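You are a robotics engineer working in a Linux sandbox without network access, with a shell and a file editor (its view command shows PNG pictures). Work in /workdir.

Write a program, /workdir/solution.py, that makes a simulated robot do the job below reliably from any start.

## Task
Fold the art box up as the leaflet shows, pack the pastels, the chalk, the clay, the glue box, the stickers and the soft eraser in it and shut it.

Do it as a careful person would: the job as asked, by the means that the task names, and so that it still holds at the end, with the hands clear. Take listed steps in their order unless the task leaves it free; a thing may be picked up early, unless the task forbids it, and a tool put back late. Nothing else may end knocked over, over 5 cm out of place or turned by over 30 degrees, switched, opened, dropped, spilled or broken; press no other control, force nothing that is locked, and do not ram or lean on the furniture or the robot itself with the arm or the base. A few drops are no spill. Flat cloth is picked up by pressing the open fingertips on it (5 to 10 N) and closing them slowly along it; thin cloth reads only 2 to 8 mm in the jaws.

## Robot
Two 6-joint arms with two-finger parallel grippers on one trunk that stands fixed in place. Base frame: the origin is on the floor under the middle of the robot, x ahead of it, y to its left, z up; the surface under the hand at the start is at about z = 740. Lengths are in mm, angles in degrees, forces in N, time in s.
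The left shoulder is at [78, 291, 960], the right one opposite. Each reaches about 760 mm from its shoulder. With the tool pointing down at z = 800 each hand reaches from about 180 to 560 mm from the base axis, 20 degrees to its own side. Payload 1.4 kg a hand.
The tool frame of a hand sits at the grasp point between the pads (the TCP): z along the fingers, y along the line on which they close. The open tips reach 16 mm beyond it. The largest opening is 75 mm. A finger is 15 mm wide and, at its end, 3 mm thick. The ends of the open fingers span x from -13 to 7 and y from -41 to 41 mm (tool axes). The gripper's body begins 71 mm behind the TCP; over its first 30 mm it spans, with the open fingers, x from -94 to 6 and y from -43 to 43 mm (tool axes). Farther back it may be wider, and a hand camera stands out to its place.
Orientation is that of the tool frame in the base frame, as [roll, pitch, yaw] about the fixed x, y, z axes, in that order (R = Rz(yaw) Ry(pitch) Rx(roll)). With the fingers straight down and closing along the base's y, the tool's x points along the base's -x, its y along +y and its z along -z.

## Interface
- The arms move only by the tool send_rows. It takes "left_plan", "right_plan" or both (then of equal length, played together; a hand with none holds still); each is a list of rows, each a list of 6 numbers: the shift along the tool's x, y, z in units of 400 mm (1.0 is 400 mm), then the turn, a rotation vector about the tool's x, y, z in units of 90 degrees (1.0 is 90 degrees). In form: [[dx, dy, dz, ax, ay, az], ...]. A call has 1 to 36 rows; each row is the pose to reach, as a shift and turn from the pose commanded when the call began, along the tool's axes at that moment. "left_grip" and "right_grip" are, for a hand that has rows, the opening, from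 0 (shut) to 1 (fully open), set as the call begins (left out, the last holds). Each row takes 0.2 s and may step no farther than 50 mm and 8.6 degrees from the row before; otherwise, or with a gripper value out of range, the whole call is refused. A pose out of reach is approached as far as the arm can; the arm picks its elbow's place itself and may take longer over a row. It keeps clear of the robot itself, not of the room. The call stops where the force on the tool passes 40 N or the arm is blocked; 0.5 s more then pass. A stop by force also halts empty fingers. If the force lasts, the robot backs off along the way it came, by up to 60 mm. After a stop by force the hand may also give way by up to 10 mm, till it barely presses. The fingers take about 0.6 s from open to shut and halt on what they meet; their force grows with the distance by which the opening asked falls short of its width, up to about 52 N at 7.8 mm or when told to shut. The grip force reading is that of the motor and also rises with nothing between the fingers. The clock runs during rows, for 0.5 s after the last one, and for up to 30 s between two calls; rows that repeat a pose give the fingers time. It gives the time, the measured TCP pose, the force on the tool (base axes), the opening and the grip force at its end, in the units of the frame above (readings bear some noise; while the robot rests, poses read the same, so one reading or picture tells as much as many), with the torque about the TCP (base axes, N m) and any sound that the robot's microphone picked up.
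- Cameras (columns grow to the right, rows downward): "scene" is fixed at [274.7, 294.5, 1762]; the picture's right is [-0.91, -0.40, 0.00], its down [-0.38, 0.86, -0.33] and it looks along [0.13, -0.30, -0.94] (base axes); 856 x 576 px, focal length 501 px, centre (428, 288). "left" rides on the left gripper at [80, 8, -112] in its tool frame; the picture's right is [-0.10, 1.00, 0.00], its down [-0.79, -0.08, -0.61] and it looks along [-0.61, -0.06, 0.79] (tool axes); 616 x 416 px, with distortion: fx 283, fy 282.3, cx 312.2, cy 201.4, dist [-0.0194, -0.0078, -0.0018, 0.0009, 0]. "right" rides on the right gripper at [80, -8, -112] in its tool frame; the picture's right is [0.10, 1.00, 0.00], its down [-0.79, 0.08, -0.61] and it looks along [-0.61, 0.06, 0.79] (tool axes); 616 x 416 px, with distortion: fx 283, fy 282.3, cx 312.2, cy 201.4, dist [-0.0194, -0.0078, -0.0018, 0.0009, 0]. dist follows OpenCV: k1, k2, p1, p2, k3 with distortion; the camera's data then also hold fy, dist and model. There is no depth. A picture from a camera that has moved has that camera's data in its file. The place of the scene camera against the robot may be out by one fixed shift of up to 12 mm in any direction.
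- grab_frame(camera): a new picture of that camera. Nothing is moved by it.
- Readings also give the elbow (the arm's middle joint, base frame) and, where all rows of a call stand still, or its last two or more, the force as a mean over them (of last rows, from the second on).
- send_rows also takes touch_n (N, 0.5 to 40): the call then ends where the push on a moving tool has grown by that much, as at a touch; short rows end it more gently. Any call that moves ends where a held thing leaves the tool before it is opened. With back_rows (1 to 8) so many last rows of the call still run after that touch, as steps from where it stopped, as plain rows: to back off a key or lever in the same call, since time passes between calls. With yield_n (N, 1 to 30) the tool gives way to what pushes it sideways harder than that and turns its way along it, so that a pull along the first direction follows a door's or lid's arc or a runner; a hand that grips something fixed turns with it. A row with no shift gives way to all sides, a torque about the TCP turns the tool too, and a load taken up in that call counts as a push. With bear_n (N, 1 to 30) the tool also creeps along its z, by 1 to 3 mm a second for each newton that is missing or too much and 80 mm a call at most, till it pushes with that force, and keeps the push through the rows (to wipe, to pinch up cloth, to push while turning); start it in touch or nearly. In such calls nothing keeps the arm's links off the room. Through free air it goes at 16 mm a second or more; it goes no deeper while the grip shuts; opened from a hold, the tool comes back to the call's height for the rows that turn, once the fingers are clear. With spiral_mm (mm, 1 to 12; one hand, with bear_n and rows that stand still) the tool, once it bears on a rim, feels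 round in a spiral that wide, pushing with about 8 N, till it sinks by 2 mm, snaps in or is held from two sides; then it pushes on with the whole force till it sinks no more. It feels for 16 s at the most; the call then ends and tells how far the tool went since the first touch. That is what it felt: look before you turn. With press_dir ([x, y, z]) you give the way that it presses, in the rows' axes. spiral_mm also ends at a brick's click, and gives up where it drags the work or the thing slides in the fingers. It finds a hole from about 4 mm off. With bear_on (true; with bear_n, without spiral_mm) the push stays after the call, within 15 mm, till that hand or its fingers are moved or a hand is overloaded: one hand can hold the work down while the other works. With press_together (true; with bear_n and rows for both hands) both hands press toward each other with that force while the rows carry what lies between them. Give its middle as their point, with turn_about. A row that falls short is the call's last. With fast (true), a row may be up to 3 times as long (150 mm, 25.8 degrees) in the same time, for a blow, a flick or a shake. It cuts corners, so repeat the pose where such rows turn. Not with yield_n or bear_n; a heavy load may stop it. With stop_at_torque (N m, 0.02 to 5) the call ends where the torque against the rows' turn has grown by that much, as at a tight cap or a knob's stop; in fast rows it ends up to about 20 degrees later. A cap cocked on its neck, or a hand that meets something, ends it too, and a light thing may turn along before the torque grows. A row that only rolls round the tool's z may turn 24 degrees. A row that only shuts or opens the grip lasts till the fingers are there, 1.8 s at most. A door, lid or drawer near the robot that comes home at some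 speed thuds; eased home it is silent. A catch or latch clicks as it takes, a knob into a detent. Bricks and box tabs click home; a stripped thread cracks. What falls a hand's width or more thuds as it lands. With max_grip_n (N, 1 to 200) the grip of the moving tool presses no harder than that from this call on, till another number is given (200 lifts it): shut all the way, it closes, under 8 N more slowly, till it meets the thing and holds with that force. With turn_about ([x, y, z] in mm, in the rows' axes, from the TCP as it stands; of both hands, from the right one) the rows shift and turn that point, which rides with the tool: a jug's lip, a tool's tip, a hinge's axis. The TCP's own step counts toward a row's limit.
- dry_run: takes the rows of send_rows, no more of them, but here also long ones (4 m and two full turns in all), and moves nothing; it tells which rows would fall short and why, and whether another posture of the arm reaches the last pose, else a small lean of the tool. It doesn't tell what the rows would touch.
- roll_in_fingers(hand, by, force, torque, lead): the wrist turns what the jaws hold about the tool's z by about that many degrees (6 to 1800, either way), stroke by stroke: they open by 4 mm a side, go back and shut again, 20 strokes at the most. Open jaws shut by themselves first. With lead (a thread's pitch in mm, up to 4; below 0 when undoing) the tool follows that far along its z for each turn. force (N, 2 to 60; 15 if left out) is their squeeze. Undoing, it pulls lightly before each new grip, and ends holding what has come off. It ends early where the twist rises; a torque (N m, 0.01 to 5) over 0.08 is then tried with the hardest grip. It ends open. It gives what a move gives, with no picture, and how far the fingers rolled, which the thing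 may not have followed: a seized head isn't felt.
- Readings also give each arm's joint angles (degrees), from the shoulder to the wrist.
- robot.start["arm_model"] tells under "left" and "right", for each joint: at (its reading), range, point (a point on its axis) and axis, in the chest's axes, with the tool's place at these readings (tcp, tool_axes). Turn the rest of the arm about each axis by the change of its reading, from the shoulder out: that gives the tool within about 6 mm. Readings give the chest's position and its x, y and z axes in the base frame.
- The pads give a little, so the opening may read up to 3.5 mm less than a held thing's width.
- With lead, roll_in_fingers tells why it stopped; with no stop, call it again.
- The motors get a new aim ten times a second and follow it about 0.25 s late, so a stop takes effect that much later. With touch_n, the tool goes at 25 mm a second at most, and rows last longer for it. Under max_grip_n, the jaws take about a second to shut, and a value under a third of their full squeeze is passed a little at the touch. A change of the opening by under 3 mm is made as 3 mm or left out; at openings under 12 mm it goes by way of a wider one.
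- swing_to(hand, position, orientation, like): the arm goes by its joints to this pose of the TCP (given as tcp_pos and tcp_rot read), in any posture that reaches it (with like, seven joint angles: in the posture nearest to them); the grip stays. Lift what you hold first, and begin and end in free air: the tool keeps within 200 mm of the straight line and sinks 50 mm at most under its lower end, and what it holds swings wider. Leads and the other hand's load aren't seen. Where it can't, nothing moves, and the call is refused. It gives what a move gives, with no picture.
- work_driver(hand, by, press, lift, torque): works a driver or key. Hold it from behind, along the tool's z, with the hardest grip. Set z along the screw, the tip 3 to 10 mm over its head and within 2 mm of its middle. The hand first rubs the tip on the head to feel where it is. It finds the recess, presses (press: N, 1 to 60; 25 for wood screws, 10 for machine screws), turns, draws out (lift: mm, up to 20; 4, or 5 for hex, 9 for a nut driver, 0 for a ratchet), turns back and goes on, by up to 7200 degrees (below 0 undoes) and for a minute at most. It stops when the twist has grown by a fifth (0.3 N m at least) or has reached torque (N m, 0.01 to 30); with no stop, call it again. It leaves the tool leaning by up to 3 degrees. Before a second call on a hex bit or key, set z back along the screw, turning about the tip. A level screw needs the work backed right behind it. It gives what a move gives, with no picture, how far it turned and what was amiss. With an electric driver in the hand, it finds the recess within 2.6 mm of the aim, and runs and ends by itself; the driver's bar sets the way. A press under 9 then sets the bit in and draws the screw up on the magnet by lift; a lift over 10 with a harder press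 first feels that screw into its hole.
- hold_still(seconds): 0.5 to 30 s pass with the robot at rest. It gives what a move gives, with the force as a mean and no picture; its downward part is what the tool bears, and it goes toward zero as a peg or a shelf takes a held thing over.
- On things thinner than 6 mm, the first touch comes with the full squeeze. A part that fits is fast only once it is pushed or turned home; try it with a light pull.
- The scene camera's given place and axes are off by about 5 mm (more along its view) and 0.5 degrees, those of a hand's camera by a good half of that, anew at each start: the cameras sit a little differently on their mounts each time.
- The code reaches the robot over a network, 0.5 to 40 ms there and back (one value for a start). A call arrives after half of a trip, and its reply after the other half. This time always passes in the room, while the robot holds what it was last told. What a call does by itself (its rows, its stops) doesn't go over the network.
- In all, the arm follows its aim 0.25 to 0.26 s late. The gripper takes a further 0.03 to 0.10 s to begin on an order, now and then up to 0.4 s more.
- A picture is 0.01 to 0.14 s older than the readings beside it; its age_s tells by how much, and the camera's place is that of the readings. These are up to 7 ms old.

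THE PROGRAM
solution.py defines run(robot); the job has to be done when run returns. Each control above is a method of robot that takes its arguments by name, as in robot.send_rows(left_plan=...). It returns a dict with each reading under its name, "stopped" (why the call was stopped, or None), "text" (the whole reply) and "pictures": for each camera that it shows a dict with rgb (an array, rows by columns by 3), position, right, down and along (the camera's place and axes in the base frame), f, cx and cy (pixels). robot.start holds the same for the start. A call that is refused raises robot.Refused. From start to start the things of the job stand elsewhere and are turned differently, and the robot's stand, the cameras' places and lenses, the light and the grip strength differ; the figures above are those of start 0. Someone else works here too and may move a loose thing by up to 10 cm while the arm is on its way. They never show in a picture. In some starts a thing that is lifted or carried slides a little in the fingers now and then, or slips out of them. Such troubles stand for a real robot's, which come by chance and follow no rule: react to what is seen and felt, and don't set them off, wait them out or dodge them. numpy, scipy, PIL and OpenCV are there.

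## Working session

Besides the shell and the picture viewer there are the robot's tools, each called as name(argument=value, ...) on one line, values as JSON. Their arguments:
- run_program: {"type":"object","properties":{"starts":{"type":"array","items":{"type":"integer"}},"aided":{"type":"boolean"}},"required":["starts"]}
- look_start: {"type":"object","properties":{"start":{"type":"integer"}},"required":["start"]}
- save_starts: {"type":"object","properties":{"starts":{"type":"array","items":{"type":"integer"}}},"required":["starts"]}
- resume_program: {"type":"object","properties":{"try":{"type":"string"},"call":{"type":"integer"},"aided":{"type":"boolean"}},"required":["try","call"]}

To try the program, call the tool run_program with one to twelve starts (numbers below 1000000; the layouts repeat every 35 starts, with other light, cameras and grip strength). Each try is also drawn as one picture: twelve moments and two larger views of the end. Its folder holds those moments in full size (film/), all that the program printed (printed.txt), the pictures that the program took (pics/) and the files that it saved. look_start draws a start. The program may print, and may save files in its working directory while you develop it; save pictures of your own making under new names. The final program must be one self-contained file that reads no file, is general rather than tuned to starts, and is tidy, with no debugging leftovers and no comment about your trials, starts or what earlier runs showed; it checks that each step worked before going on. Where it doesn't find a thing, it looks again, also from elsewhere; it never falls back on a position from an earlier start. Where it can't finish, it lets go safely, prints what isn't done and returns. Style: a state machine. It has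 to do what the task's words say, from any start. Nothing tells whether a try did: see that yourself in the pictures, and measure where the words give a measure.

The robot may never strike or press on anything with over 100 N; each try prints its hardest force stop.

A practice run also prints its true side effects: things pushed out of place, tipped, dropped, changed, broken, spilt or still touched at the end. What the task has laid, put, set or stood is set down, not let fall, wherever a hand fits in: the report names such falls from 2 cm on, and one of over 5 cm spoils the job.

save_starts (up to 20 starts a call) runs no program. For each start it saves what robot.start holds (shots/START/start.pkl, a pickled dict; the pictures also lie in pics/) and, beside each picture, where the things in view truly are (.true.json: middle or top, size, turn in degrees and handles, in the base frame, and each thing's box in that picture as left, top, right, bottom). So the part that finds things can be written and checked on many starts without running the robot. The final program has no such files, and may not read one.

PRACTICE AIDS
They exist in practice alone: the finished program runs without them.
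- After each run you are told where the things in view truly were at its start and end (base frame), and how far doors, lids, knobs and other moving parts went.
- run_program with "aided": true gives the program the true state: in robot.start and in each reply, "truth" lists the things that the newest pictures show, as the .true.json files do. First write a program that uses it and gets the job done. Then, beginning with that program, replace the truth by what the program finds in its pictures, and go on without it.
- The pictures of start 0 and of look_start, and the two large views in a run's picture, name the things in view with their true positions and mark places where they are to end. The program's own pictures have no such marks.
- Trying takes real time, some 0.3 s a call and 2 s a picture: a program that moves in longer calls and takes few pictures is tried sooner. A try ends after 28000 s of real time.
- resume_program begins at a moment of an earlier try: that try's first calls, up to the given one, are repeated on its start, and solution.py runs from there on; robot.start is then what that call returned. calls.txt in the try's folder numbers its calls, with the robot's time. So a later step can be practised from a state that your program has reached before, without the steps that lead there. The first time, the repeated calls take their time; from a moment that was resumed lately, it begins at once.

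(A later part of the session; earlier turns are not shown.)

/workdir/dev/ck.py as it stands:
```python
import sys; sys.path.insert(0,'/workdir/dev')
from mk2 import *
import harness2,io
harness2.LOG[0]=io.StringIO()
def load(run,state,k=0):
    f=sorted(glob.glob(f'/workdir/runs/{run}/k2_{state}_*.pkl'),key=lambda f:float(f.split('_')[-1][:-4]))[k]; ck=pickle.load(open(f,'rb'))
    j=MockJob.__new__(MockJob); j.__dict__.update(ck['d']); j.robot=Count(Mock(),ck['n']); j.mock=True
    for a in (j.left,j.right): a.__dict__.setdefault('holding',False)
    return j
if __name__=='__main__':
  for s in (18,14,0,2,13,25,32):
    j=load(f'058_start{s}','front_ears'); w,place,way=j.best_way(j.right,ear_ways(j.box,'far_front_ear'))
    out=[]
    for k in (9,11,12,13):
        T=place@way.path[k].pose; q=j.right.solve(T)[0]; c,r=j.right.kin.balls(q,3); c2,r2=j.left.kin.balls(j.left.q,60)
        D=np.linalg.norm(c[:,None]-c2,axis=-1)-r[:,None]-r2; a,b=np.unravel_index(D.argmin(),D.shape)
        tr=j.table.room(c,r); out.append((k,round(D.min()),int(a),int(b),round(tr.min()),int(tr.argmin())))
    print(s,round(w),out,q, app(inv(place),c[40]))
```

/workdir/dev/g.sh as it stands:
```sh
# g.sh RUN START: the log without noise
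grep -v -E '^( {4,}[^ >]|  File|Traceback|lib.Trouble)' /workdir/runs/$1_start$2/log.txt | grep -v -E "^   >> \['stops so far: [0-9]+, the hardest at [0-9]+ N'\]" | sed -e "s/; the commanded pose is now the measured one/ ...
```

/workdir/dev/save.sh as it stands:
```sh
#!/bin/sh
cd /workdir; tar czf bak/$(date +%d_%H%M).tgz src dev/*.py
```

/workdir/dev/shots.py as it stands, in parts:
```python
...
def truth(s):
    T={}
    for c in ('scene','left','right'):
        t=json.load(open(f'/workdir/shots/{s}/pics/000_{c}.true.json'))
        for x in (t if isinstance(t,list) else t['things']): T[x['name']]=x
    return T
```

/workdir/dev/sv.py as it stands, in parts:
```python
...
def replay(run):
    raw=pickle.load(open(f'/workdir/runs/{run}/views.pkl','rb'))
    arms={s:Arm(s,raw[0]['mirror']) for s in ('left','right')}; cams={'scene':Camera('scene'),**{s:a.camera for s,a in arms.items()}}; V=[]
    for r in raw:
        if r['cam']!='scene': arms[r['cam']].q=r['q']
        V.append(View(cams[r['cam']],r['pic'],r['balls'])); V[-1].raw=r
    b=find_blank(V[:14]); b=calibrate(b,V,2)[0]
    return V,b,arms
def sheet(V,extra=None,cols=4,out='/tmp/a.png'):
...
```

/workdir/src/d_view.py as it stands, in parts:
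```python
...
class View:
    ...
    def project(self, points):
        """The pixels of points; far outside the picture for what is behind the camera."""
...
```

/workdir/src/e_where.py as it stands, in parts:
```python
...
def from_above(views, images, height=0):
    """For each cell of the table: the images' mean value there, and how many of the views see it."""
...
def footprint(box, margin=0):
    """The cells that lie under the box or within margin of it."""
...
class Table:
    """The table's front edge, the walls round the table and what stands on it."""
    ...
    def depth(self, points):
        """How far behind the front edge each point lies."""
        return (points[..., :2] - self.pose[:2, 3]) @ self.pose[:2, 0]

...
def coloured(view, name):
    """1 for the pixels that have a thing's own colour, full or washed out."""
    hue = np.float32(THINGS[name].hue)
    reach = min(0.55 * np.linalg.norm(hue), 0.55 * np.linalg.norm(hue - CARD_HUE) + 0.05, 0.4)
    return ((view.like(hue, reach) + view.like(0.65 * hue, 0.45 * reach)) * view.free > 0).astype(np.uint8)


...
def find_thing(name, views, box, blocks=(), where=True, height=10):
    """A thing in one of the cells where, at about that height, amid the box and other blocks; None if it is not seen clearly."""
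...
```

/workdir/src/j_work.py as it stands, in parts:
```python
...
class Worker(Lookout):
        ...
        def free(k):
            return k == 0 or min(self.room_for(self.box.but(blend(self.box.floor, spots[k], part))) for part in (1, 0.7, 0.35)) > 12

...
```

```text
truly, parts that move: art box left front ear turns from 90 (shut) to 0 (open) degrees: -0 at the start, -77.6 to 144.8 on the way, 89.6 at the end; art box front wall turns from 90 (shut) to 0 (open) degrees: -0 at the start, -0 to 90.5 on the way, 89.5 at the end; art box left side turns from 90 (shut) to 0 (open) degrees: 0 at the start, -2.2 to 161 on the way, 89.9 at the end; art box wall top turns from 90 (shut) to 0 (open) degrees: -0 at the start, -0 to 97.8 on the way, 85.1 at the end; art box inner wall turns from 90 (shut) to 0 (open) degrees: -0 at the start, -0 to 120.5 on the way, 94.1 at the end; art box left back ear turns from 90 (shut) to 0 (open) degrees: 0 at the start, -77.5 to 172 on the way, 89.5 at the end; art box right front ear turns from 90 (shut) to 0 (open) degrees: -0 at the start, -75.1 to 145.8 on the way, 89.6 at the end; art box back wall turns from 90 (shut) to 0 (open) degrees: -0 at the start, -2.1 to 90.5 on the way, 87.7 at the end

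start 14: the program ran to its end; ended at 892 s after 494 calls; force stops 0; side effects: none; picture: runs/069_start14/film.png
truly, at the start (base frame, mm): art box middle [403.0, -8.0, 741.0], turned 13.0 degrees; pastels middle [376.0, 423.0, 748.0], turned -135.0 degrees; art box inside top [402.0, -6.0, 743.0], turned 13.0 degrees; chalk middle [529.0, 366.0, 750.0], turned 22.0 degrees; clay middle [485.0, 473.0, 749.0], turned 177.0 degrees; glue box middle [393.0, -315.0, 750.0], turned -177.0 degrees; stickers middle [608.0, -388.0, 750.0], turned 114.0 degrees; soft eraser middle [532.0, -308.0, 748.0], turned -16.0 degrees; art box lid middle [354.0, 208.0, 741.0], turned to -0.0 degrees (shut 90.0, open 0.0); art box back wall middle [378.0, 102.0, 741.0], turned to -0.0 degrees (shut 90.0, open 0.0); art box left front ear middle [303.0, -146.0, 741.0], turned to -0.0 degrees (shut 90.0, open 0.0); art box wall top middle [435.0, -148.0, 741.0], turned to -0.0 degrees (shut 90.0, open 0.0); art box inner wall middle [441.0, -176.0, 741.0], turned to -0.0 degrees (shut 90.0, open 0.0); art box front wall middle [428.0, -119.0, 741.0], turned to -0.0 degrees (shut 90.0, open 0.0); art box left lid wing middle [238.0, 185.0, 741.0], turned to 0.0 degrees (shut 90.0, open 0.0); art box left back ear middle [253.0, 73.0, 741.0], turned to 0.0 degrees (shut 90.0, open 0.0)
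truly, at the end (base frame, mm): art box middle [373.0, -38.0, 741.0], turned 10.0 degrees; art box wall top middle [387.0, -120.0, 795.0], turned to 86.4 degrees (shut 90.0, open 0.0); art box front wall middle [388.0, -124.0, 768.0], turned to 89.5 degrees (shut 90.0, open 0.0); art box inner wall middle [387.0, -117.0, 769.0], turned to 92.8 degrees (shut 90.0, open 0.0); art box lid flap middle [386.0, -112.0, 768.0], turned to 86.1 degrees (shut 90.0, open 0.0); art box back wall middle [359.0, 48.0, 768.0], turned to 87.7 degrees (shut 90.0, open 0.0); art box left side middle [273.0, -55.0, 768.0], turned to 89.7 degrees (shut 90.0, open 0.0); art box left lid wing middle [276.0, -50.0, 772.0], turned to 88.0 degrees (shut 90.0, open 0.0); art box lid middle [372.0, -31.0, 793.0], turned to 93.7 degrees (shut 90.0, open 0.0); art box right lid wing middle [469.0, -18.0, 772.0], turned to 88.3 degrees (shut 90.0, open 0.0); art box right side middle [474.0, -21.0, 768.0], turned to 89.9 degrees (shut 90.0, open 0.0)
truly, parts that move: art box lid turns from 90 (shut) to 0 (open) degrees: -0 at the start, -1 to 94.5 on the way, 93.7 at the end; art box back wall turns from 90 (shut) to 0 (open) degrees: -0 at the start, -2.1 to 90.5 on the way, 87.7 at the end; art box left front ear turns from 90 (shut) to 0 (open) degrees: -0 at the start, -77.5 to 145.3 on the way, 89.6 at the end; art box wall top turns from 90 (shut) to 0 (open) degrees: -0 at the start, -0 to 97.4 on the way, 86.4 at the end; art box inner wall turns from 90 (shut) to 0 (open) degrees: -0 at the start, -0 to 119.6 on the way, 92.8 at the end; art box front wall turns from 90 (shut) to 0 (open) degrees: -0 at the start, -0 to 90.5 on the way, 89.5 at the end; art box left lid wing turns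 from 90 (shut) to 0 (open) degrees: 0 at the start, 0 to 149.5 on the way, 88 at the end; art box left back ear turns from 90 (shut) to 0 (open) degrees: 0 at the start, -77.5 to 172 on the way, 89.5 at the end

start 17: the program ran to its end; ended at 963 s after 525 calls; force stops 0; side effects: none; picture: runs/069_start17/film.png
truly, at the start (base frame, mm): art box middle [388.0, -19.0, 741.0], turned 33.0 degrees; pastels middle [285.0, 435.0, 748.0], turned 178.0 degrees; art box inside top [387.0, -18.0, 743.0], turned 33.0 degrees; chalk middle [553.0, 328.0, 750.0], turned 92.0 degrees; clay middle [459.0, 424.0, 749.0], turned 20.0 degrees; glue box middle [310.0, -338.0, 750.0], turned 4.0 degrees; stickers middle [481.0, -402.0, 750.0], turned 2.0 degrees; soft eraser middle [403.0, -310.0, 748.0], turned 119.0 degrees; art box left side middle [280.0, -89.0, 741.0], turned to 0.0 degrees (shut 90.0, open 0.0); art box left front ear middle [342.0, -183.0, 741.0], turned to -0.0 degrees (shut 90.0, open 0.0); art box lid middle [267.0, 167.0, 741.0], turned to -0.0 degrees (shut 90.0, open 0.0); art box back wall middle [326.0, 76.0, 741.0], turned to -0.0 degrees (shut 90.0, open 0.0); art box front wall middle [449.0, -114.0, 741.0], turned to -0.0 degrees (shut 90.0, open 0.0); art box right lid wing middle [364.0, 234.0, 741.0], turned to 0.0 degrees (shut 90.0, open 0.0); art box left back ear middle [219.0, 6.0, 741.0], turned to 0.0 degrees (shut 90.0, open 0.0); art box wall top middle [466.0, -139.0, 741.0], turned to -0.0 degrees (shut 90.0, open 0.0)
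truly, at the end (base frame, mm): art box wall top middle [387.0, -120.0, 795.0], turned to 79.0 degrees (shut 90.0, open 0.0); art box front wall middle [388.0, -123.0, 768.0], turned to 89.6 degrees (shut 90.0, open 0.0); art box inner wall middle [387.0, -116.0, 770.0], turned to 100.0 degrees (shut 90.0, open 0.0); art box lid flap middle [386.0, -111.0, 768.0], turned to 85.9 degrees (shut 90.0, open 0.0); art box back wall middle [360.0, 49.0, 768.0], turned to 87.7 degrees (shut 90.0, open 0.0); art box left side middle [274.0, -54.0, 768.0], turned to 89.7 degrees (shut 90.0, open 0.0); art box left lid wing middle [277.0, -49.0, 771.0], turned to 88.1 degrees (shut 90.0, open 0.0); art box lid middle [373.0, -30.0, 792.0], turned to 94.0 degrees (shut 90.0, open 0.0); art box right lid wing middle [469.0, -17.0, 771.0], turned to 88.5 degrees (shut 90.0, open 0.0); art box right side middle [474.0, -21.0, 768.0], turned to 89.7 degrees (shut 90.0, open 0.0); art kit leaflet middle [721.0, -125.0, 873.0], turned -107.0 degrees
truly, parts that move: art box left side turns from 90 (shut) to 0 (open) degrees: 0 at the start, 0 to 161 on the way, 89.7 at the end; art box left front ear turns from 90 (shut) to 0 (open) degrees: -0 at the start, -77.7 to 144.7 on the way, 89.6 at the end; art box lid turns from 90 (shut) to 0 (open) degrees: -0 at the start, -0.9 to 94.5 on the way, 94 at the end; art box back wall turns from 90 (shut) to 0 (open) degrees: -0 at the start, -2.1 to 90.5 on the way, 87.7 at the end; art box front wall turns from 90 (shut) to 0 (open) degrees: -0 at the start, -0 to 90.5 on the way, 89.6 at the end; art box right lid wing turns from 90 (shut) to 0 (open) degrees: 0 at the start, -0.6 to 150.6 on the way, 88.5 at the end; art box left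 back ear turns from 90 (shut) to 0 (open) degrees: 0 at the start, -77.7 to 172 on the way, 89.5 at the end; art box wall top turns from 90 (shut) to 0 (open) degrees: -0 at the start, -0 to 95 on the way, 79 at the end
```

```bash
cd /workdir; sh dev/save.sh; for s in 6 15 8 12 0 2 3 13 14 17; do echo "--- $s"; sh dev/g.sh 069 $s 170 | grep -E "PRINT|>>|^draw|  drawn [a-z]|landed|OFF|lost" | grep -v "heard: click" | cut -c1-170; done
```

```text
--- 6
  OFF left [30.   6.4] call 94 [ 50.3   8.1 144.8 -17.1  79.3 -65.5] [ 49.9   8.1 144.  -22.1  81.1 -66.5]
  OFF left [22.5  4.2] call 96 [ 44.4   9.2 116.6  21.   72.  -68.6] [ 43.6   9.5 115.4  17.8  72.1 -68.8]
  landed: l tip [-101.7   15.8   32.3] err [ 8.9 -2.8 10.3] [-0.2 -2.5 -0.7] F [-0.7 -0.2  5.4] w 2.1
  OFF left [30.  4.] call 464 [38.  49.2 78.7 29.8 66.8 54.5] [38.5 51.3 80.  30.  68.6 54.5]
PRINT The box is folded up, packed and shut.
--- 15
  OFF left [44.   8.5] call 91 [14.1 50.3 83.7 38.9 89.6 -0.4] [13.8 53.4 83.3 27.8 90.8 -0.6]
  OFF left [19.9  3.3] call 110 [ 51.2  19.9 103.   20.   86.6 -56. ] [ 50.   20.1 101.9  17.8  87.  -56.5]
  landed: l tip [-144.3   14.9   31.1] err [ 9.3 -6.2  9.2] [-1.1 -2.5 -0.2] F [-0.1 -0.4  2.8] w 2.2
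  OFF left [56.5  9. ] call 171 [ 34.9  41.5 104.2  13.6  62.  -59.7] [ 33.7  46.3 105.8  10.9  70.1 -63.3]
  OFF left [117.6  19.7] call 172 [ 34.5  42.1 104.4  14.5  60.4 -59.7] [ 34.9  49.8 108.7  21.4  68.5 -61.6]
   >> ['stopped in row 1 (left hand): the held thing left the tool']
PRINT pack: an arm was stopped in row 1 (left hand): the held thing left the tool
   >> ['stopped in row 4 (right hand): the held thing left the tool']
  OFF left [25.   3.8] call 521 [36.2 46.2 84.9 27.5 69.  51.3] [37.  48.9 84.2 28.9 70.5 51.3]
PRINT The box is folded up, packed and shut.
--- 8
  OFF left [41.4  7.7] call 118 [12.2 49.9 84.4 35.4 90.6  0.1] [12.8 53.1 84.5 24.6 88.6  0.6]
  OFF left [28.4  6. ] call 135 [ 54.2   9.3 143.1 -18.8  87.1 -61. ] [ 53.9   9.4 142.3 -23.6  89.2 -62. ]
  OFF left [20.6  3.8] call 137 [ 47.1   9.6 116.2  17.6  78.3 -64.1] [ 46.3   9.8 115.2  14.8  78.6 -64.6]
  landed: l tip [-109.8   27.7   32.8] err [ 7.6 -1.8 10.7] [ 0.2 -1.8 -0.4] F [-0.8  0.5  6.7] w 1.9
  OFF right [136.3  26.8] call 159 [ 27.   41.8  99.6  25.1  76.6 -38.8] [ 28.9  49.3 105.   37.8  71.8 -35.7]
  OFF left [24.2  3.7] call 510 [35.5 38.1 99.  19.4 68.1 51.6] [36.  40.  99.6 20.5 69.4 51.2]
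PRINT The box is folded up, packed and shut.
--- 12
  OFF left [28.   2.8] call 75 [11.5 59.2 66.4 40.8 89.5  0.1] [11.8 62.3 66.3 34.9 89.3  0.3]
  OFF left [31.2  6.4] call 92 [ 51.1  15.5 135.1 -15.6  86.2 -61.3] [ 50.4  15.7 133.9 -20.4  88.4 -62.5]
  OFF left [20.2  3.4] call 94 [ 44.9  16.3 108.   19.6  77.6 -63.2] [ 44.1  16.7 106.6  17.4  78.  -63.8]
  OFF left [15.1  3. ] call 100 [ 43.6  30.9 112.8  23.2  63.6 -62.8] [ 43.4  32.3 113.1  24.4  63.2 -62.7]
  landed: l tip [-143.4   27.9   32.7] err [10.3 -5.5 10.6] [-1.  -2.8 -0.2] F [0.4 0.8 2.6] w 2.1
draw clay [670. 400.] [490. 400.]
  drawn clay [7.4 6.1]
  OFF left [20.4  3.2] call 477 [35.5 39.3 97.6 21.  68.3 52.4] [36.  41.1 98.  22.  69.4 52.2]
PRINT The box is folded up, packed and shut.
--- 0
  OFF left [20.3  3.5] call 110 [ 44.6  10.7 115.7  18.9  76.  -65.6] [ 43.6  11.1 114.4  16.4  76.  -65.9]
  landed: l tip [-100.5   12.4   32.1] err [ 8.8 -1.3 10.1] [ 0.3 -2.3 -0.7] F [ 0.2 -0.4  5. ] w 2.0
  OFF left [24.3  3.5] call 462 [32.3 43.3 90.1 27.  65.  48.7] [32.8 45.3 90.8 27.5 66.5 48.4]
PRINT The box is folded up, packed and shut.
--- 2
  OFF left [29.3  4.1] call 76 [13.9 59.9 64.9 42.5 88.4 -0.8] [13.9 62.7 65.3 35.1 88.7 -0.9]
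  OFF left [18.3  3.3] call 95 [ 48.2  15.3 108.7  18.3  78.9 -62.8] [ 47.6  15.8 107.6  15.8  79.3 -62.8]
  landed: l tip [-105.6   21.9   30.9] err [ 8.1 -3.4  8.7] [-0.5 -2.   0.3] F [-0.7  0.4  2.6] w 2.2
  OFF right [20.6  3.2] call 187 [ 18.8  39.3 104.8  36.   90.5  38.8] [ 18.7  41.3 105.8  35.5  92.3  38.8]
  OFF left [19.6  3.2] call 479 [35.2 38.3 99.2 20.  66.9 50.3] [35.6 39.7 99.9 21.  68.1 50.1]
PRINT The box is folded up, packed and shut.
--- 3
  OFF left [21.8  3.8] call 131 [ 53.3   6.9 118.8  12.5  84.9 -56. ] [ 52.3   7.1 117.6   9.9  85.3 -56.4]
  landed: l tip [-99.8  19.4  29.9] err [ 6.7 -2.7  7.7] [-0.4 -1.7  0.2] F [0.1 0.4 3.7] w 1.9
draw stickers [ 174. -226.] [ 354. -226.]
   >> ['stopped in row 6 (right hand): the held thing left the tool']
PRINT pack: an arm was stopped in row 6 (right hand): the held thing left the tool
  OFF left [18.9  3.1] call 524 [ 36.5  36.8 101.3  15.3  67.5  51.5] [ 36.5  38.1 102.   16.   69.1  51.2]
PRINT The box is folded up, packed and shut.
--- 13
  OFF right [57.6 11.6] call 60 [ 13.6  33.9 115.3  28.3  89.8   1.6] [ 14.3  36.5 118.2  34.3  87.8   2.2]
  OFF left [17.3  2.9] call 79 [ 59.3  17.6 105.3  14.7  91.8 -46.9] [ 58.4  17.8 104.2  13.   92.3 -47.3]
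  landed: l tip [-116.7   21.9   31.5] err [ 6.9 -2.8  9.4] [-0.4 -2.   0.1] F [-0.2 -0.1  4. ] w 2.0
  OFF right [23.9  5.9] call 167 [ 18.6  37.8 101.4  48.2  97.4  31. ] [ 18.2  39.6 102.   50.3 101.1  30.4]
draw stickers [ 712. -450.] [ 532. -450.]
  drawn stickers [5.4 2.6]
  OFF left [27.3  3.9] call 458 [36.8 42.1 91.  19.8 68.  53.7] [37.4 44.3 91.7 20.5 69.9 53.7]
PRINT The box is folded up, packed and shut.
--- 14
  OFF left [43.   8.2] call 77 [10.7 53.1 78.5 42.8 89.5 -3.4] [11.3 56.  78.9 31.4 88.4 -3. ]
  OFF left [21.3  3.7] call 96 [ 45.5  16.9 107.3  21.2  81.8 -61.9] [ 44.4  17.1 106.1  18.7  82.3 -62.5]
  landed: l tip [-138.    12.1   31.9] err [ 9.8 -5.2  9.7] [-1.1 -2.4 -0.3] F [-1.   0.8  2.8] w 2.1
  OFF right [28.9  6.9] call 184 [26.6 40.  96.3 47.8 96.1 37.4] [26.3 41.9 97.2 50.6 99.9 36.8]
  OFF right [32.3  7.9] call 185 [ 28.4  43.4  92.   52.5 100.6  39.3] [ 27.8  45.6  92.7  56.4 104.6  38.9]
  OFF left [23.4  3.7] call 481 [34.6 40.9 94.3 25.6 66.7 46.7] [35.2 42.9 94.8 26.5 68.4 46.7]
PRINT The box is folded up, packed and shut.
--- 17
  OFF left [41.4  7.9] call 75 [28.2 55.2 75.4 50.8 89.6  2. ] [27.5 57.5 74.4 42.  92.1  1.6]
  OFF left [38.2  8. ] call 107 [ 61.   10.2 141.1 -17.1  95.6 -53.8] [ 60.2  10.2 140.1 -23.7  97.7 -55.2]
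  OFF left [22.2  4.2] call 108 [ 62.6  10.7 143.2 -23.6  97.5 -54.2] [ 63.2  10.7 144.2 -20.5  97.  -52.3]
  OFF left [18.   3.4] call 109 [ 52.2   9.8 115.3  15.   85.  -57.8] [ 51.4   9.9 114.5  12.5  85.3 -57.9]
  landed: l tip [-103.    17.9   33.2] err [ 7.8 -2.2 11.3] [-0.  -2.4 -0.3] F [-0.5 -0.7  5.3] w 1.9
  OFF left [23.4  3.4] call 512 [ 36.9  37.1 100.2  17.3  69.3  53.1] [ 37.3  39.1 100.8  17.7  71.1  52.7]
PRINT The box is folded up, packed and shut.
```

```bash
cd /workdir; sh dev/g.sh 069 4 190 | grep -v -E "evidence|swept|  grip:|  bent:|^plan" | head -150
```

```text
blank [ 419.7 -364.9] -37.9 err [-0.3  1.1] 0.1 offsets [ 0.1  0.  -0.  -1.7  0.5 -1.1  0.3  0.4  0.7  0.  -0.1] [-0.1  0.1  0.7  0.7  0.  -2.7 -0.2  0.9 -0.1  0.1 -0.2]
things [('past', (3, 0, 1, 17)), ('glue', (6, 6, -11, 20)), ('stic', (0, 3, 0, 20)), ('chal', (2, 1, 1, 21)), ('clay', False), ('soft', (-1, 1, -5, 16))]
table [ 215. -215.] -45.0 [(array([ 0.7, -0.7,  0. ]), np.float64(992.7779207859128)), (array([-0.7, -0.7,  0. ]), np.float64(376.1808075912433))]
== plan_work at call 64, 106 s, cpu 27.1
work -15.5 [ 385. -146.] -10 [(402, -295, -10), (385, -146, -10)] {'chalk'} [] 0
== drag_blank at call 71, 117 s, cpu 3.2
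SNAP 0 look 0.95 [ 420. -365.] -38 err [ 0.  -0.3 -0.1] tilt 0 
drag 9 2 [ 403. -297.] -11
  poked: l tip [-69.  114.2  -0.4] err [-7.5  4.2 -4.4] [ 0.8  2.  -0. ] F [-2.7  0.8 10.3] w 0.0
  poked: r tip [  -0.4 -115.8    2.3] err [ 0.4 -1.4  0.9] [ 0.1 -0.2  0.1] F [ 0.9 -0.7  9.9] w 0.0
   >> ['heard: thud']
  drawn: l tip [-181.7  116.8   -0.6] err [ 0.7  8.6 -4.7] [0.9 0.4 1.5] F [3.5 0.2 8.3] w 0.0
  drawn: r tip [ -5.8 -43.7   2.1] err [-0.6 -2.9  0.6] [-0.5 -0.  -0.2] F [-0.9 -4.4 10.2] w 0.0
SNAP 1 look 0.94 [ 406. -298.] -14 err [ 0.2  0.1 -0.1] tilt 0 
== drag_blank at call 82, 144 s, cpu 0.7
SNAP 2 look 0.95 [ 406. -297.] -14 err [-0.2  0.4  0. ] tilt 0 
drag 9 2 [ 385. -146.] -10
  poked: l tip [ 60.9 116.1  -1.2] err [-6.1  6.5 -5.3] [1.5 1.9 0.4] F [-1.6  0.8 12.2] w 0.0
  poked: r tip [  -0.4 -114.4    1.7] err [0.6 1.3 0.3] [ 0.1 -0.3  0.1] F [ 0.3 -0.   9.6] w 0.0
  CLOSE right -64 [-61.8  61.5   1.2]
  drawn: l tip [-17.3 285.3  -0.3] err [-2.4 -7.2 -3.7] [-0.5  1.  -1.3] F [ 1.5 -4.1  9.2] w 0.0
  drawn: r tip [-57.7  62.5   2.1] err [4.1 0.9 0.8] [ 0.5 -1.2  0.2] F [ 0.8 -3.3  9.5] w 0.0
SNAP 3 look 0.94 [ 384. -141.] -10 err [ 0.4  0.  -0.2] tilt 0 
== drag_blank at call 98, 180 s, cpu 0.8
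SNAP 4 look 0.95 [ 384. -141.] -10 err [-0.3 -0.4 -0.1] tilt 0 
== hook_side at call 103, 187 s, cpu 0.2
  CLOSE left 3 [-87.8  21.4 105.7]
  CLOSE left -2 [-110.5   17.7   92.8]
  side: l tip [-104.7   15.2   99.6] err [ 5.8 -2.4  6.8] [-0.6 -1.3 -0.3] F [ 0.9 -0.3 -1.2] w 2.2
  OFF left [17.5  3.1] call 116 [ 59.7  22.4  99.1  20.2  89.9 -49.3] [ 58.8  22.6  98.1  18.1  90.6 -49.7]
== carry_blank at call 119, 222 s, cpu 0.1
  landed: l tip [-99.4   6.3  32.3] err [ 8.6 -4.  10.4] [-0.9 -2.2 -0. ] F [-0.8  0.5  2.4] w 2.2
SNAP 5 near far 0.85 [ 384. -144.] -10 err [ 1.4 -0.1 -0. ] tilt 0 far=19 near=56
== raise_sides at call 128, 238 s, cpu 0.4
SNAP 6 far far_front_ear 0.81 [ 378. -143.] -12 err [0.3 0.9 0.1] tilt 0 far=90 ffe=-39
== raise_sides at call 140, 276 s, cpu 0.5
  CLOSE right 2 [-41.3 -10.6  14.6]
SNAP 7 near near_front_ear 0.82 [ 378. -142.] -12 err [-1.5  1.3 -0.2] tilt 0 near=89/86 nfe=-38
== raise_sides at call 148, 295 s, cpu 0.5
== front_ears at call 148, 295 s, cpu 0.0
  OFF right [22.1  8.4] call 156 [ 1.2 45.7 89.  54.4 79.5 63.5] [ 1.1 46.2 89.3 50.3 75.8 71. ]
SNAP 8 far_front_ear 0.79 [ 375. -138.] -18 err [-1.1  1.2 -0.1] tilt 0 near=88/85 ffe=75
== front_ears at call 161, 321 s, cpu 0.5
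SNAP 9 near_front_ear 0.75 [ 375. -138.] -17 err [-1.5  0.8 -0.2] tilt 0 nfe=29
== front_ears at call 173, 340 s, cpu 0.6
SNAP 10 near_front_ear 0.79 [ 374. -138.] -18 err [-1.7  1.3 -0.3] tilt 0 nfe=50
== front_ears at call 185, 359 s, cpu 0.7
SNAP 11 near_front_ear 0.80 [ 374. -138.] -18 err [-1.5  1.2 -0.3] tilt 0 nfe=52
== front_ears at call 197, 373 s, cpu 0.7
SNAP 12 near_front_ear 0.80 [ 374. -138.] -18 err [-1.7  0.8 -0.3] tilt 0 nfe=54
== front_ears at call 209, 388 s, cpu 0.7
SNAP 13 near_front_ear 0.79 [ 374. -139.] -18 err [-1.5  0.5 -0.3] tilt 0 nfe=56
== front_ears at call 221, 403 s, cpu 0.7
PRINT front_ears: the right hand cannot reach its work
== recover at call 221, 403 s, cpu 0.2
  OFF left [16.8  3.4] call 226 [ 42.4  45.7  98.1   7.1  67.5 -53.3] [ 42.6  46.1  98.4   9.6  67.2 -52.9]
SNAP 14 far_front_ear near_front_ear 0.85 [ 374. -139.] -17 err [-0.1 -0.1 -0.2] tilt 0 ffe=78/75 nfe=57/54
SNAP 15 far_front_ear near_front_ear 0.85 [ 374. -138.] -18 err [-0.2  0.2 -0.2] tilt 0 ffe=77 nfe=55
== front_ears at call 233, 418 s, cpu 0.8
PRINT front_ears: the right hand cannot reach its work
== recover at call 239, 431 s, cpu 0.3
  OFF left [17.2  3.3] call 241 [ 40.9  46.8  94.9  13.3  63.2 -62.6] [ 41.2  47.1  95.6  15.6  63.4 -62.4]
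SNAP 16 far_front_ear near_front_ear 0.85 [ 373. -138.] -17 err [-0.1 -0.6 -0. ] tilt 0 ffe=78/75 nfe=57/54
SNAP 17 far_front_ear near_front_ear 0.85 [ 373. -138.] -17 err [-0.3 -0.1 -0.1] tilt 0 ffe=77 nfe=55
== front_ears at call 248, 446 s, cpu 0.9
SNAP 18 look 0.78 [ 372. -145.] -18 err [-1.6  0.9 -0.3] tilt 0 
  CLOSE right -3 [-76.7 -50.3  35.6]
SNAP 19 near_front_ear 0.79 [ 372. -146.] -18 err [-1.5  0.8 -0.2] tilt 0 nfe=82
== front_ears at call 269, 493 s, cpu 1.4
== raise_front at call 269, 493 s, cpu 0.0
SNAP 20 front 0.78 [ 372. -145.] -18 err [-2.3  1.  -0.3] tilt 0 ffe=77/83 front=44
== roll_front at call 279, 514 s, cpu 0.5
== lock_front at call 288, 527 s, cpu 0.1
   >> ['heard: click, click']
  slid: r tip [ -0.2 -84.5  13.6] err [-0.2 -1.3 -3.4] [-0.3 -0.4  0.5] F [-1.  -0.1  9.7] w 9.2
  pressed: r tip [  0.9 -83.4  53.8] err [ 0.9  0.  -1.2] [-0.2 -0.5 -0. ] F [ 0.4  0.2 26.8] w 0.0
== back_ears at call 295, 540 s, cpu 0.1
  front: r tip [  0.2 -83.7  20.5] err [ 0.2 -0.5  2.5] [-0.  -0.2  0.1] F [0.3 0.2 1. ] w 8.7
SNAP 21 back 0.87 [ 372. -182.] -22 err [-0.6  0.8  0. ] tilt 0 top=85/90 inner=95/91 back=0
SNAP 22 near_back_ear 0.84 [ 371. -183.] -22 err [-0.4  0.5 -0.1] tilt 0 nbe=91 top=84/90 inner=94/91
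== back_ears at call 310, 570 s, cpu 1.2
SNAP 23 back 0.82 [ 384. -175.] 20 err [-0.2  0.9  0. ] tilt 1 top=84/90 inner=94/91 back=17/9 lid=0/7
SNAP 24 far_back_ear 0.77 [ 375. -183.] 26 err [ 1.6  1.6 -0. ] tilt 0 fbe=-3/-9 top=84/90 inner=94/91 back=16/-0
== back_ears at call 324, 592 s, cpu 1.0
SNAP 25 far_back_ear 0.83 [ 376. -186.] 26 err [ 1.1  0.4 -0.1] tilt 0 fbe=89 top=84/90 inner=94/90 back=16/-0
== back_ears at call 333, 604 s, cpu 0.6
== raise_lid at call 333, 604 s, cpu 0.0
SNAP 26 back 0.88 [ 372. -182.] -14 err [-0.4  0.8 -0.1] tilt 0 top=84/89 inner=94/91 back=0
SNAP 27 back 0.86 [ 372. -186.] -14 err  tilt 13 top=84/89 back=-3
SNAP 28 back 0.81 [ 372. -186.] -15 err [-0.2 -0.4 -0.4] tilt 0 top=84/90 inner=94/91 back=28?
== fold_wings at call 354, 634 s, cpu 1.6
SNAP 29 back 0.84 [ 396. -183.] -15 err [-0.6  0.2 -0.4] tilt 0 top=84/90 back=26
SNAP 30 back near_wing 0.77 [ 397. -186.] -15 err [-0.3 -1.1 -0.3] tilt 0 top=84/90 back=28? nw=54
== fold_wings at call 371, 662 s, cpu 6.6
SNAP 31 back 0.82 [ 397. -183.] 1 err [ 0.  -0.1 -0.3] tilt 0 top=84/89 back=26
SNAP 32 back near_wing 0.79 [ 398. -183.] 1 err [ 0.6 -0.3 -0.2] tilt 0 top=84/89 back=28 nw=88
== fold_wings at call 389, 706 s, cpu 14.2
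SNAP 33 back 0.84 [ 396. -182.] 10 err [ 0.5 -0.1 -0.3] tilt 0 top=84/89 back=27
SNAP 34 back far_wing 0.80 [ 397. -183.] 10 err [-0.5 -0.9 -0.2] tilt 0 top=84/89 back=28? fw=55
== fold_wings at call 406, 737 s, cpu 6.6
SNAP 35 back 0.81 [ 398. -181.] 26 err [1.1 0.1 0.1] tilt 0 top=84/89 back=27
SNAP 36 back far_wing 0.81 [ 401. -181.] 25 err [ 0.1 -0.7 -0.3] tilt 0 top=84/89 back=28? fw=91/88
== fold_wings at call 424, 776 s, cpu 8.2
== fold_flap at call 424, 776 s, cpu 0.0
SNAP 37 back 0.82 [ 446. -109.] -14 err [-0.  -0.  -0.3] tilt 0 top=84/89 back=26
SNAP 38 back flap 0.83 [ 447. -109.] -14 err [ 0.  -0.6 -0.1] tilt 0 top=84/89 back=24? flap=79
== set_box at call 441, 806 s, cpu 6.1
SNAP 39 back 0.85 [ 447. -157.] 9 err [ 0.5 -0.  -0.1] tilt 0 top=84/89 back=23
== pack at call 446, 811 s, cpu 0.7
SNAP 40 look 0.85 [ 447. -156.] 9 err [ 0.5  0.2 -0. ] tilt 0 top=84/88
  found soft eraser [ 336.  -619.7  748. ] err [-0.2  0.8  0. ] 0 (60, 26, 16) tilt 0 views 2
  pick soft eraser right [1.7 4.2]
  at soft eraser: r tip [-186.6 -436.7    1.3] err [-0.   0.8 -0.3] [ 0.3  0.1 -0.1] F [ 1.1  0.7 -0.1] w 52.1
  lifted: r tip [-187.  -435.9   36.2] err [-1.5  2.7 -5.4] [0.6 0.5 0. ] F [-0.3  0.6 -0.4] w 25.2
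  put: r tip [-52.4   9.2   7.3] err [-2.  -0.6  2.9] [-0.3  0.4  0.2] F [-0.8 -0.7  3.2] w 24.9
  found soft eraser [ 394.8 -161.6  750.8] err [ 0.9 -1.1 -0.2] 0 (60, 26, 16) tilt 0 views 2
  put soft eraser [6.8 0.2]
== pack at call 514, 889 s, cpu 2.6
SNAP 41 look 0.84 [ 445. -157.] 9 err [-2.  -0.2 -0.3] tilt 0 top=84/88
  found pastels [656.1  59.9 748.5] err [ 2.8 -5.1  0.5] -1 (92, 54, 17) tilt 0 views 2
  pick pastels left [3.8 1. ]
  at pastels: l tip [244.2 181.1  11.7] err [0.7 0.7 6.2] [-0.  -0.3 -0.1] F [-1.4  0.5  0.3] w 74.5
  lifted: l tip [240.7 183.5  36.6] err [-2.9  3.  -8.8] [0.5 0.8 0.1] F [ 0.7 -0.2 -2. ] w 53.2
  put: l tip [10.9 49.5 19.8] err [ 0.6 -0.8 10.6] [-0.2 -0.2 -0.2] F [ 0.2 -0.1  5.6] w 53.2
  found pastels [ 450.6 -102.8  751.3] err [ 9.5  2.8 -8.7] 5 (92, 54, 17) tilt 10 views 2
  put pastels [5.4 5.3]
== pack at call 578, 962 s, cpu 2.7
SNAP 42 look 0.85 [ 447. -157.] 9 err [ 0.6 -0.6 -0.1] tilt 0 top=84/88
draw chalk [704. -83.] [618. -33.]
  found chalk [701.7 -81.9 750.5] err [-0.4  1.2  0.5] 0 (85, 36, 21) tilt 0 views 2
  pick chalk right [2.7 1.3]
  CLOSE right -5 [274.9  28.2  31. ]
  CLOSE right 1 [274.1  27.3  23. ]
  poked: r tip [268.4  25.7  18.6] err [-5.7 -1.5 -4.4] [-0.4  1.5 -0.1] F [1.1 0.  6.7] w 0.0
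  CLOSE right 1 [261.2  37.9  22.9]
  drawn: r tip [258.5  36.5  18.3] err [-2.7 -1.4 -4.7] [-0.   0.7 -0.1] F [ 2.6 -1.4  6.5] w 0.0
  CLOSE right 1 [235.4  59.1  22.9]
  drawn: r tip [234.9  57.8  18.4] err [-0.4 -1.3 -4.5] [ 0.1  0.2 -0. ] F [ 3.1 -1.4  6.1] w 0.0
  drawn: r tip [195.1  91.7  18.9] err [-1.5  0.7 -4. ] [ 0.1  0.5 -0. ] F [ 2.7 -2.6  6.2] w 0.0
  found chalk [621.9 -34.  750.5] err [ 1.8 -2.1  0.5] 0 (85, 36, 21) tilt 0 views 2
  drawn chalk [4.5 4.7]
draw chalk [622. -34.] [606.  24.]
  found chalk [622.2 -32.9 750.5] err [ 2.1 -1.   0.5] 1 (85, 36, 21) tilt 0 views 2
  pick chalk left [1.2 1.5]
  CLOSE left -1 [197.1  82.7  30.9]
  CLOSE left 0 [196.2  83.2  22.9]
  poked: l tip [192.3  87.2  20.6] err [-3.8  4.  -2.3] [1.1 1.1 0. ] F [-1.5  1.9  6.3] w 0.0
  CLOSE left 1 [195.2  93.2  22.9]
  drawn: l tip [193.7  95.   20.2] err [-1.5  1.8 -2.7] [0.6 0.3 0.1] F [ 0.9 -2.7  5.1] w 0.0
  CLOSE left 1 [193.2 113.2  22.9]
```

```bash
cd /workdir; sh dev/g.sh 069 4 190 | grep -v -E "evidence|swept|  grip:|  bent:|^plan|CLOSE|  drawn: |poked" | tail -32; echo; sh dev/g.sh 069 7 190 | grep -E "^blank|^things|^table|^work|PRINT|>>|^draw|  drawn [a-z]|^drag|lost|^plan -[0-9][0-9]|  put [a-z]" | head -70; cat dev/sv.py
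```

```text
  put chalk [7.  0.4]
== pack at call 671, 1092 s, cpu 4.3
SNAP 43 look 0.84 [ 447. -157.] 9 err [ 0.5 -0.5  0.1] tilt 0 top=84/88
draw glue box [  94. -506.] [ 274. -506.]
  found glue box [  87.9 -511.4  750. ] err [ 0.6 -1.4  0. ] 2 (72, 40, 20) tilt 0 views 2
  pick glue box right [ 7.5 12.5]
draw glue box [  88. -511.] [ 268. -511.]
  found glue box [  87.3 -509.4  750. ] err [-0.   0.6  0. ] 0 (72, 40, 20) tilt 0 views 2
  pick glue box right [2.1 1.9]
  found glue box [ 261.3 -505.2  750. ] err [-0.1  1.1  0. ] 0 (72, 40, 20) tilt 0 views 2
  drawn glue box [ 9.1 33.9]
  found glue box [ 261.8 -506.9  750. ] err [ 0.5 -0.6  0. ] 0 (72, 40, 20) tilt 0 views 2
  pick glue box right [1.8 0. ]
  at glue box: r tip [-240.7 -313.2   -0.6] err [-1.3 -1.4 -0.5] [ 0.   0.1 -0. ] F [ 0.2 -0.  -0.7] w 65.8
  lifted: r tip [-241.1 -313.1   37.1] err [-1.4  1.5 -2.8] [0.4 0.3 0.1] F [ 1.  -2.3 -1.3] w 39.2
  put: r tip [-56.5   1.9  19.6] err [-4.2 -2.2 -0.8] [-0.1  0.9 -0.2] F [ 0.6 -0.3  4.4] w 39.2
  found glue box [ 390.6 -167.3  768.9] err [ 0.7 -0.8 -0.1] -1 (72, 40, 20) tilt 0 views 2
  put glue box [6.4 1.3]
== pack at call 752, 1188 s, cpu 4.3
SNAP 44 look 0.82 [ 447. -157.] 10 err [ 0.6 -0.3  0. ] tilt 0 top=84/88
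  found stickers [ 216.1 -609.4  750. ] err [ 0.9 -0.2  0. ] 1 (50, 50, 20) tilt 0 views 2
  pick stickers right [1.5 0.6]
  at stickers: r tip [-303.7 -406.7    1.5] err [-0.4 -1.3 -0.2] [-0.1 -0.   0. ] F [ 0.5 -0.7  1. ] w 75.0
  lifted: r tip [-303.5 -406.6   37.8] err [-0.9  1.2 -3.8] [0.3 0.2 0. ] F [ 0.3  1.  -1.2] w 49.0
  put: r tip [ 17.7 -39.8   3.6] err [-2.2  0.4 -0.8] [0.1 0.5 0. ] F [-1.6 -0.2  1.3] w 49.0
  found stickers [ 468.9 -191.8  752.8] err [-1.   1.8 -0.2] 2 (50, 50, 20) tilt 0 views 2
  put stickers [4.5 1.6]
== pack at call 817, 1264 s, cpu 2.8
SNAP 45 look 0.84 [ 447. -157.] 10 err [0.5 0.1 0.2] tilt 0 top=84/88
PRINT Not done: the box is not shut.
PRINT Not packed: clay.
== None at call 872, 1314 s, cpu 2.3

blank [ 359.2 -340.3] -66.2 err [1.2 0.7] -0.2 offsets [-0.6  0.4 -0.1 -0.4 -1.2  0.5 -0.2 -1.3  0.5  0.1 -0.1] [-0.4  0.   0.6 -3.3 -1.9  1.   0.3  3.1 -1.6 -0.1 -0.3]
things [('past', (3, 1, -1, 17)), ('glue', (1, -2, -5, 20)), ('stic', False), ('chal', (3, 0, 3, 21)), ('clay', (2, 0, 1, 18)), ('soft', (1, 1, -2, 16))]
table [ 217.8 -217.8] -45.0 [(array([ 0.7, -0.7,  0. ]), np.float64(978.6357851621818)), (array([-0.7, -0.7,  0. ]), np.float64(373.35238046649715))]
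work -12.4 [ 400. -130.] -15 [(280, -275, -28), (400, -130, -15)] {'clay'} [] 0
drag 9 2 [ 308. -299.] -42
   >> ["left hand out of reach, approached as far as the arm can: row 16 (row 16: the arm would meet the robot's body; short by 3.0 mm and 0.0 degrees)"]
PRINT drag_blank: a move fell short
  lost 0.19
work -12.4 [ 400. -130.] -15 [(301, -295, -25), (400, -130, -15)] {'clay'} [] 0
drag 9 2 [ 301. -295.] -25
drag 9 2 [ 301. -295.] -25
drag 9 2 [ 392. -144.] -16
plan -26
   >> ['heard: click, click']
  put glue box [5.1 0.3]
draw pastels [ 774. -143.] [ 675. -242.]
  drawn pastels [121.3   0.5]
draw pastels [ 759. -155.] [ 632. -282.]
  drawn pastels [6.7 9.4]
  put pastels [2.9 3. ]
draw clay [645. -70.] [621. -63.]
  drawn clay [6.5 0.3]
  put clay [5.6 1.2]
  put soft eraser [2.2 0.1]
draw chalk [716.  35.] [666. -51.]
  drawn chalk [82.6  4.8]
draw chalk [707.  20.] [681. 117.]
  drawn chalk [92.1  2.2]
draw chalk [704.  28.] [674.  80.]
draw chalk [705.  27.] [690.  85.]
  drawn chalk [48.7  0.3]
draw chalk [705.  39.] [668. -97.]
   >> ['stopped in row 6 (left hand): the force on the tool passed its limit at 50 N']
PRINT pack: an arm was stopped in row 6 (left hand): the force on the tool passed its limit at 50 N
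draw chalk [703.  37.] [673.  89.]
draw chalk [699.  25.] [669.  77.]
  drawn chalk [4.9 3. ]
  put chalk [1.8 8.3]
PRINT Not done: the box is not shut.
PRINT Not packed: stickers.
"""sv.py RUN: replays the survey's pictures"""
from ck import *
def replay(run):
    raw=pickle.load(open(f'/workdir/runs/{run}/views.pkl','rb'))
    arms={s:Arm(s,raw[0]['mirror']) for s in ('left','right')}; cams={'scene':Camera('scene'),**{s:a.camera for s,a in arms.items()}}; V=[]
    for r in raw:
        if r['cam']!='scene': arms[r['cam']].q=r['q']
        V.append(View(cams[r['cam']],r['pic'],r['balls'])); V[-1].raw=r
    b=find_blank(V[:14]); b=calibrate(b,V,2)[0]
    return V,b,arms
def sheet(V,extra=None,cols=4,out='/tmp/a.png'):
    ims=[]
    for k,v in enumerate(V):
        im=np.ascontiguousarray(v.raw['pic']['rgb'][:,:,::-1]); im[v.free<.5]//=2
        if extra: extra(v,im)
        im=cv2.resize(im,(462,312),interpolation=cv2.INTER_AREA); cv2.putText(im,str(k),(5,20),0,.7,(0,0,255),2); ims.append(im)
    while len(ims)%cols: ims.append(ims[0]*0)
    cv2.imwrite(out,np.vstack([np.hstack(ims[i:i+cols]) for i in range(0,len(ims),cols)]))
```

```bash
cd /workdir/dev; cat > q8.py <<'E'
from sv import *
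import sys,shots
run,name=sys.argv[1],sys.argv[2]
V,b,arms=replay(run); n=int(run.split('start')[1]); T=shots.truth(n%35)[name]; p=np.array(T['centre'],float)*[1,V[0].raw['mirror'],1]
tb=Table(V,b,[]); print(len(V),p,tb.depth(p),tb.top()[tuple(np.round((p[:2]-GRID[0,0])/CELL).astype(int))])
print('free',find_thing(name,V,b),'\nontop',find_thing(name,V,b,where=tb.top()&~footprint(b)))
masks=[coloured(v,name) for v in V]; share,seen=from_above(V,masks,10); k=tuple(np.round((p[:2]-GRID[0,0])/CELL).astype(int))
score=(cv2.GaussianBlur(share,(0,0),12/CELL)-cv2.GaussianBlur(share,(0,0),45/CELL)); pen=3*cv2.dilate(np.maximum(cv2.blur(share,(30,30))-0.45,0),np.ones((41,41)))
print('share',share[k],'seen',seen[k],'score',score[k],'pen',pen[k])
vis=[i for i,v in enumerate(V) if (lambda u:0<u[0]<v.free.shape[1] and 0<u[1]<v.free.shape[0])(v.project(p)) and app(inv(v.pose),p)[2]>0]
print(vis)
def ex(v,im):
    im[coloured(v,name)>0]=(255,0,255); cv2.circle(im,tuple(v.project(p).astype(int)),40,(0,0,255),2)
sheet([V[i] for i in vis][:12],ex)
E
python3 q8.py 069_start4 clay
```

```text
36 [505.   8. 749.] 43.432070249714144 True
free Block(pose=array([[  0. ,  -1. ,   0. , 179.4],
       [  1. ,   0. ,   0. , 237.6],
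       [  0. ,   0. ,   1. , 749. ],
       [  0. ,   0. ,   0. ,   1. ]]), size=(75, 30, 18)) 
ontop None
share 0.4938951 seen 15.3125 score 0.2539018 pen 1.0659324
[0, 1, 2, 3, 4, 7, 9, 10, 11, 12, 13, 15, 16, 17, 21, 22, 23, 26, 27, 28, 29, 32, 34, 35]
```

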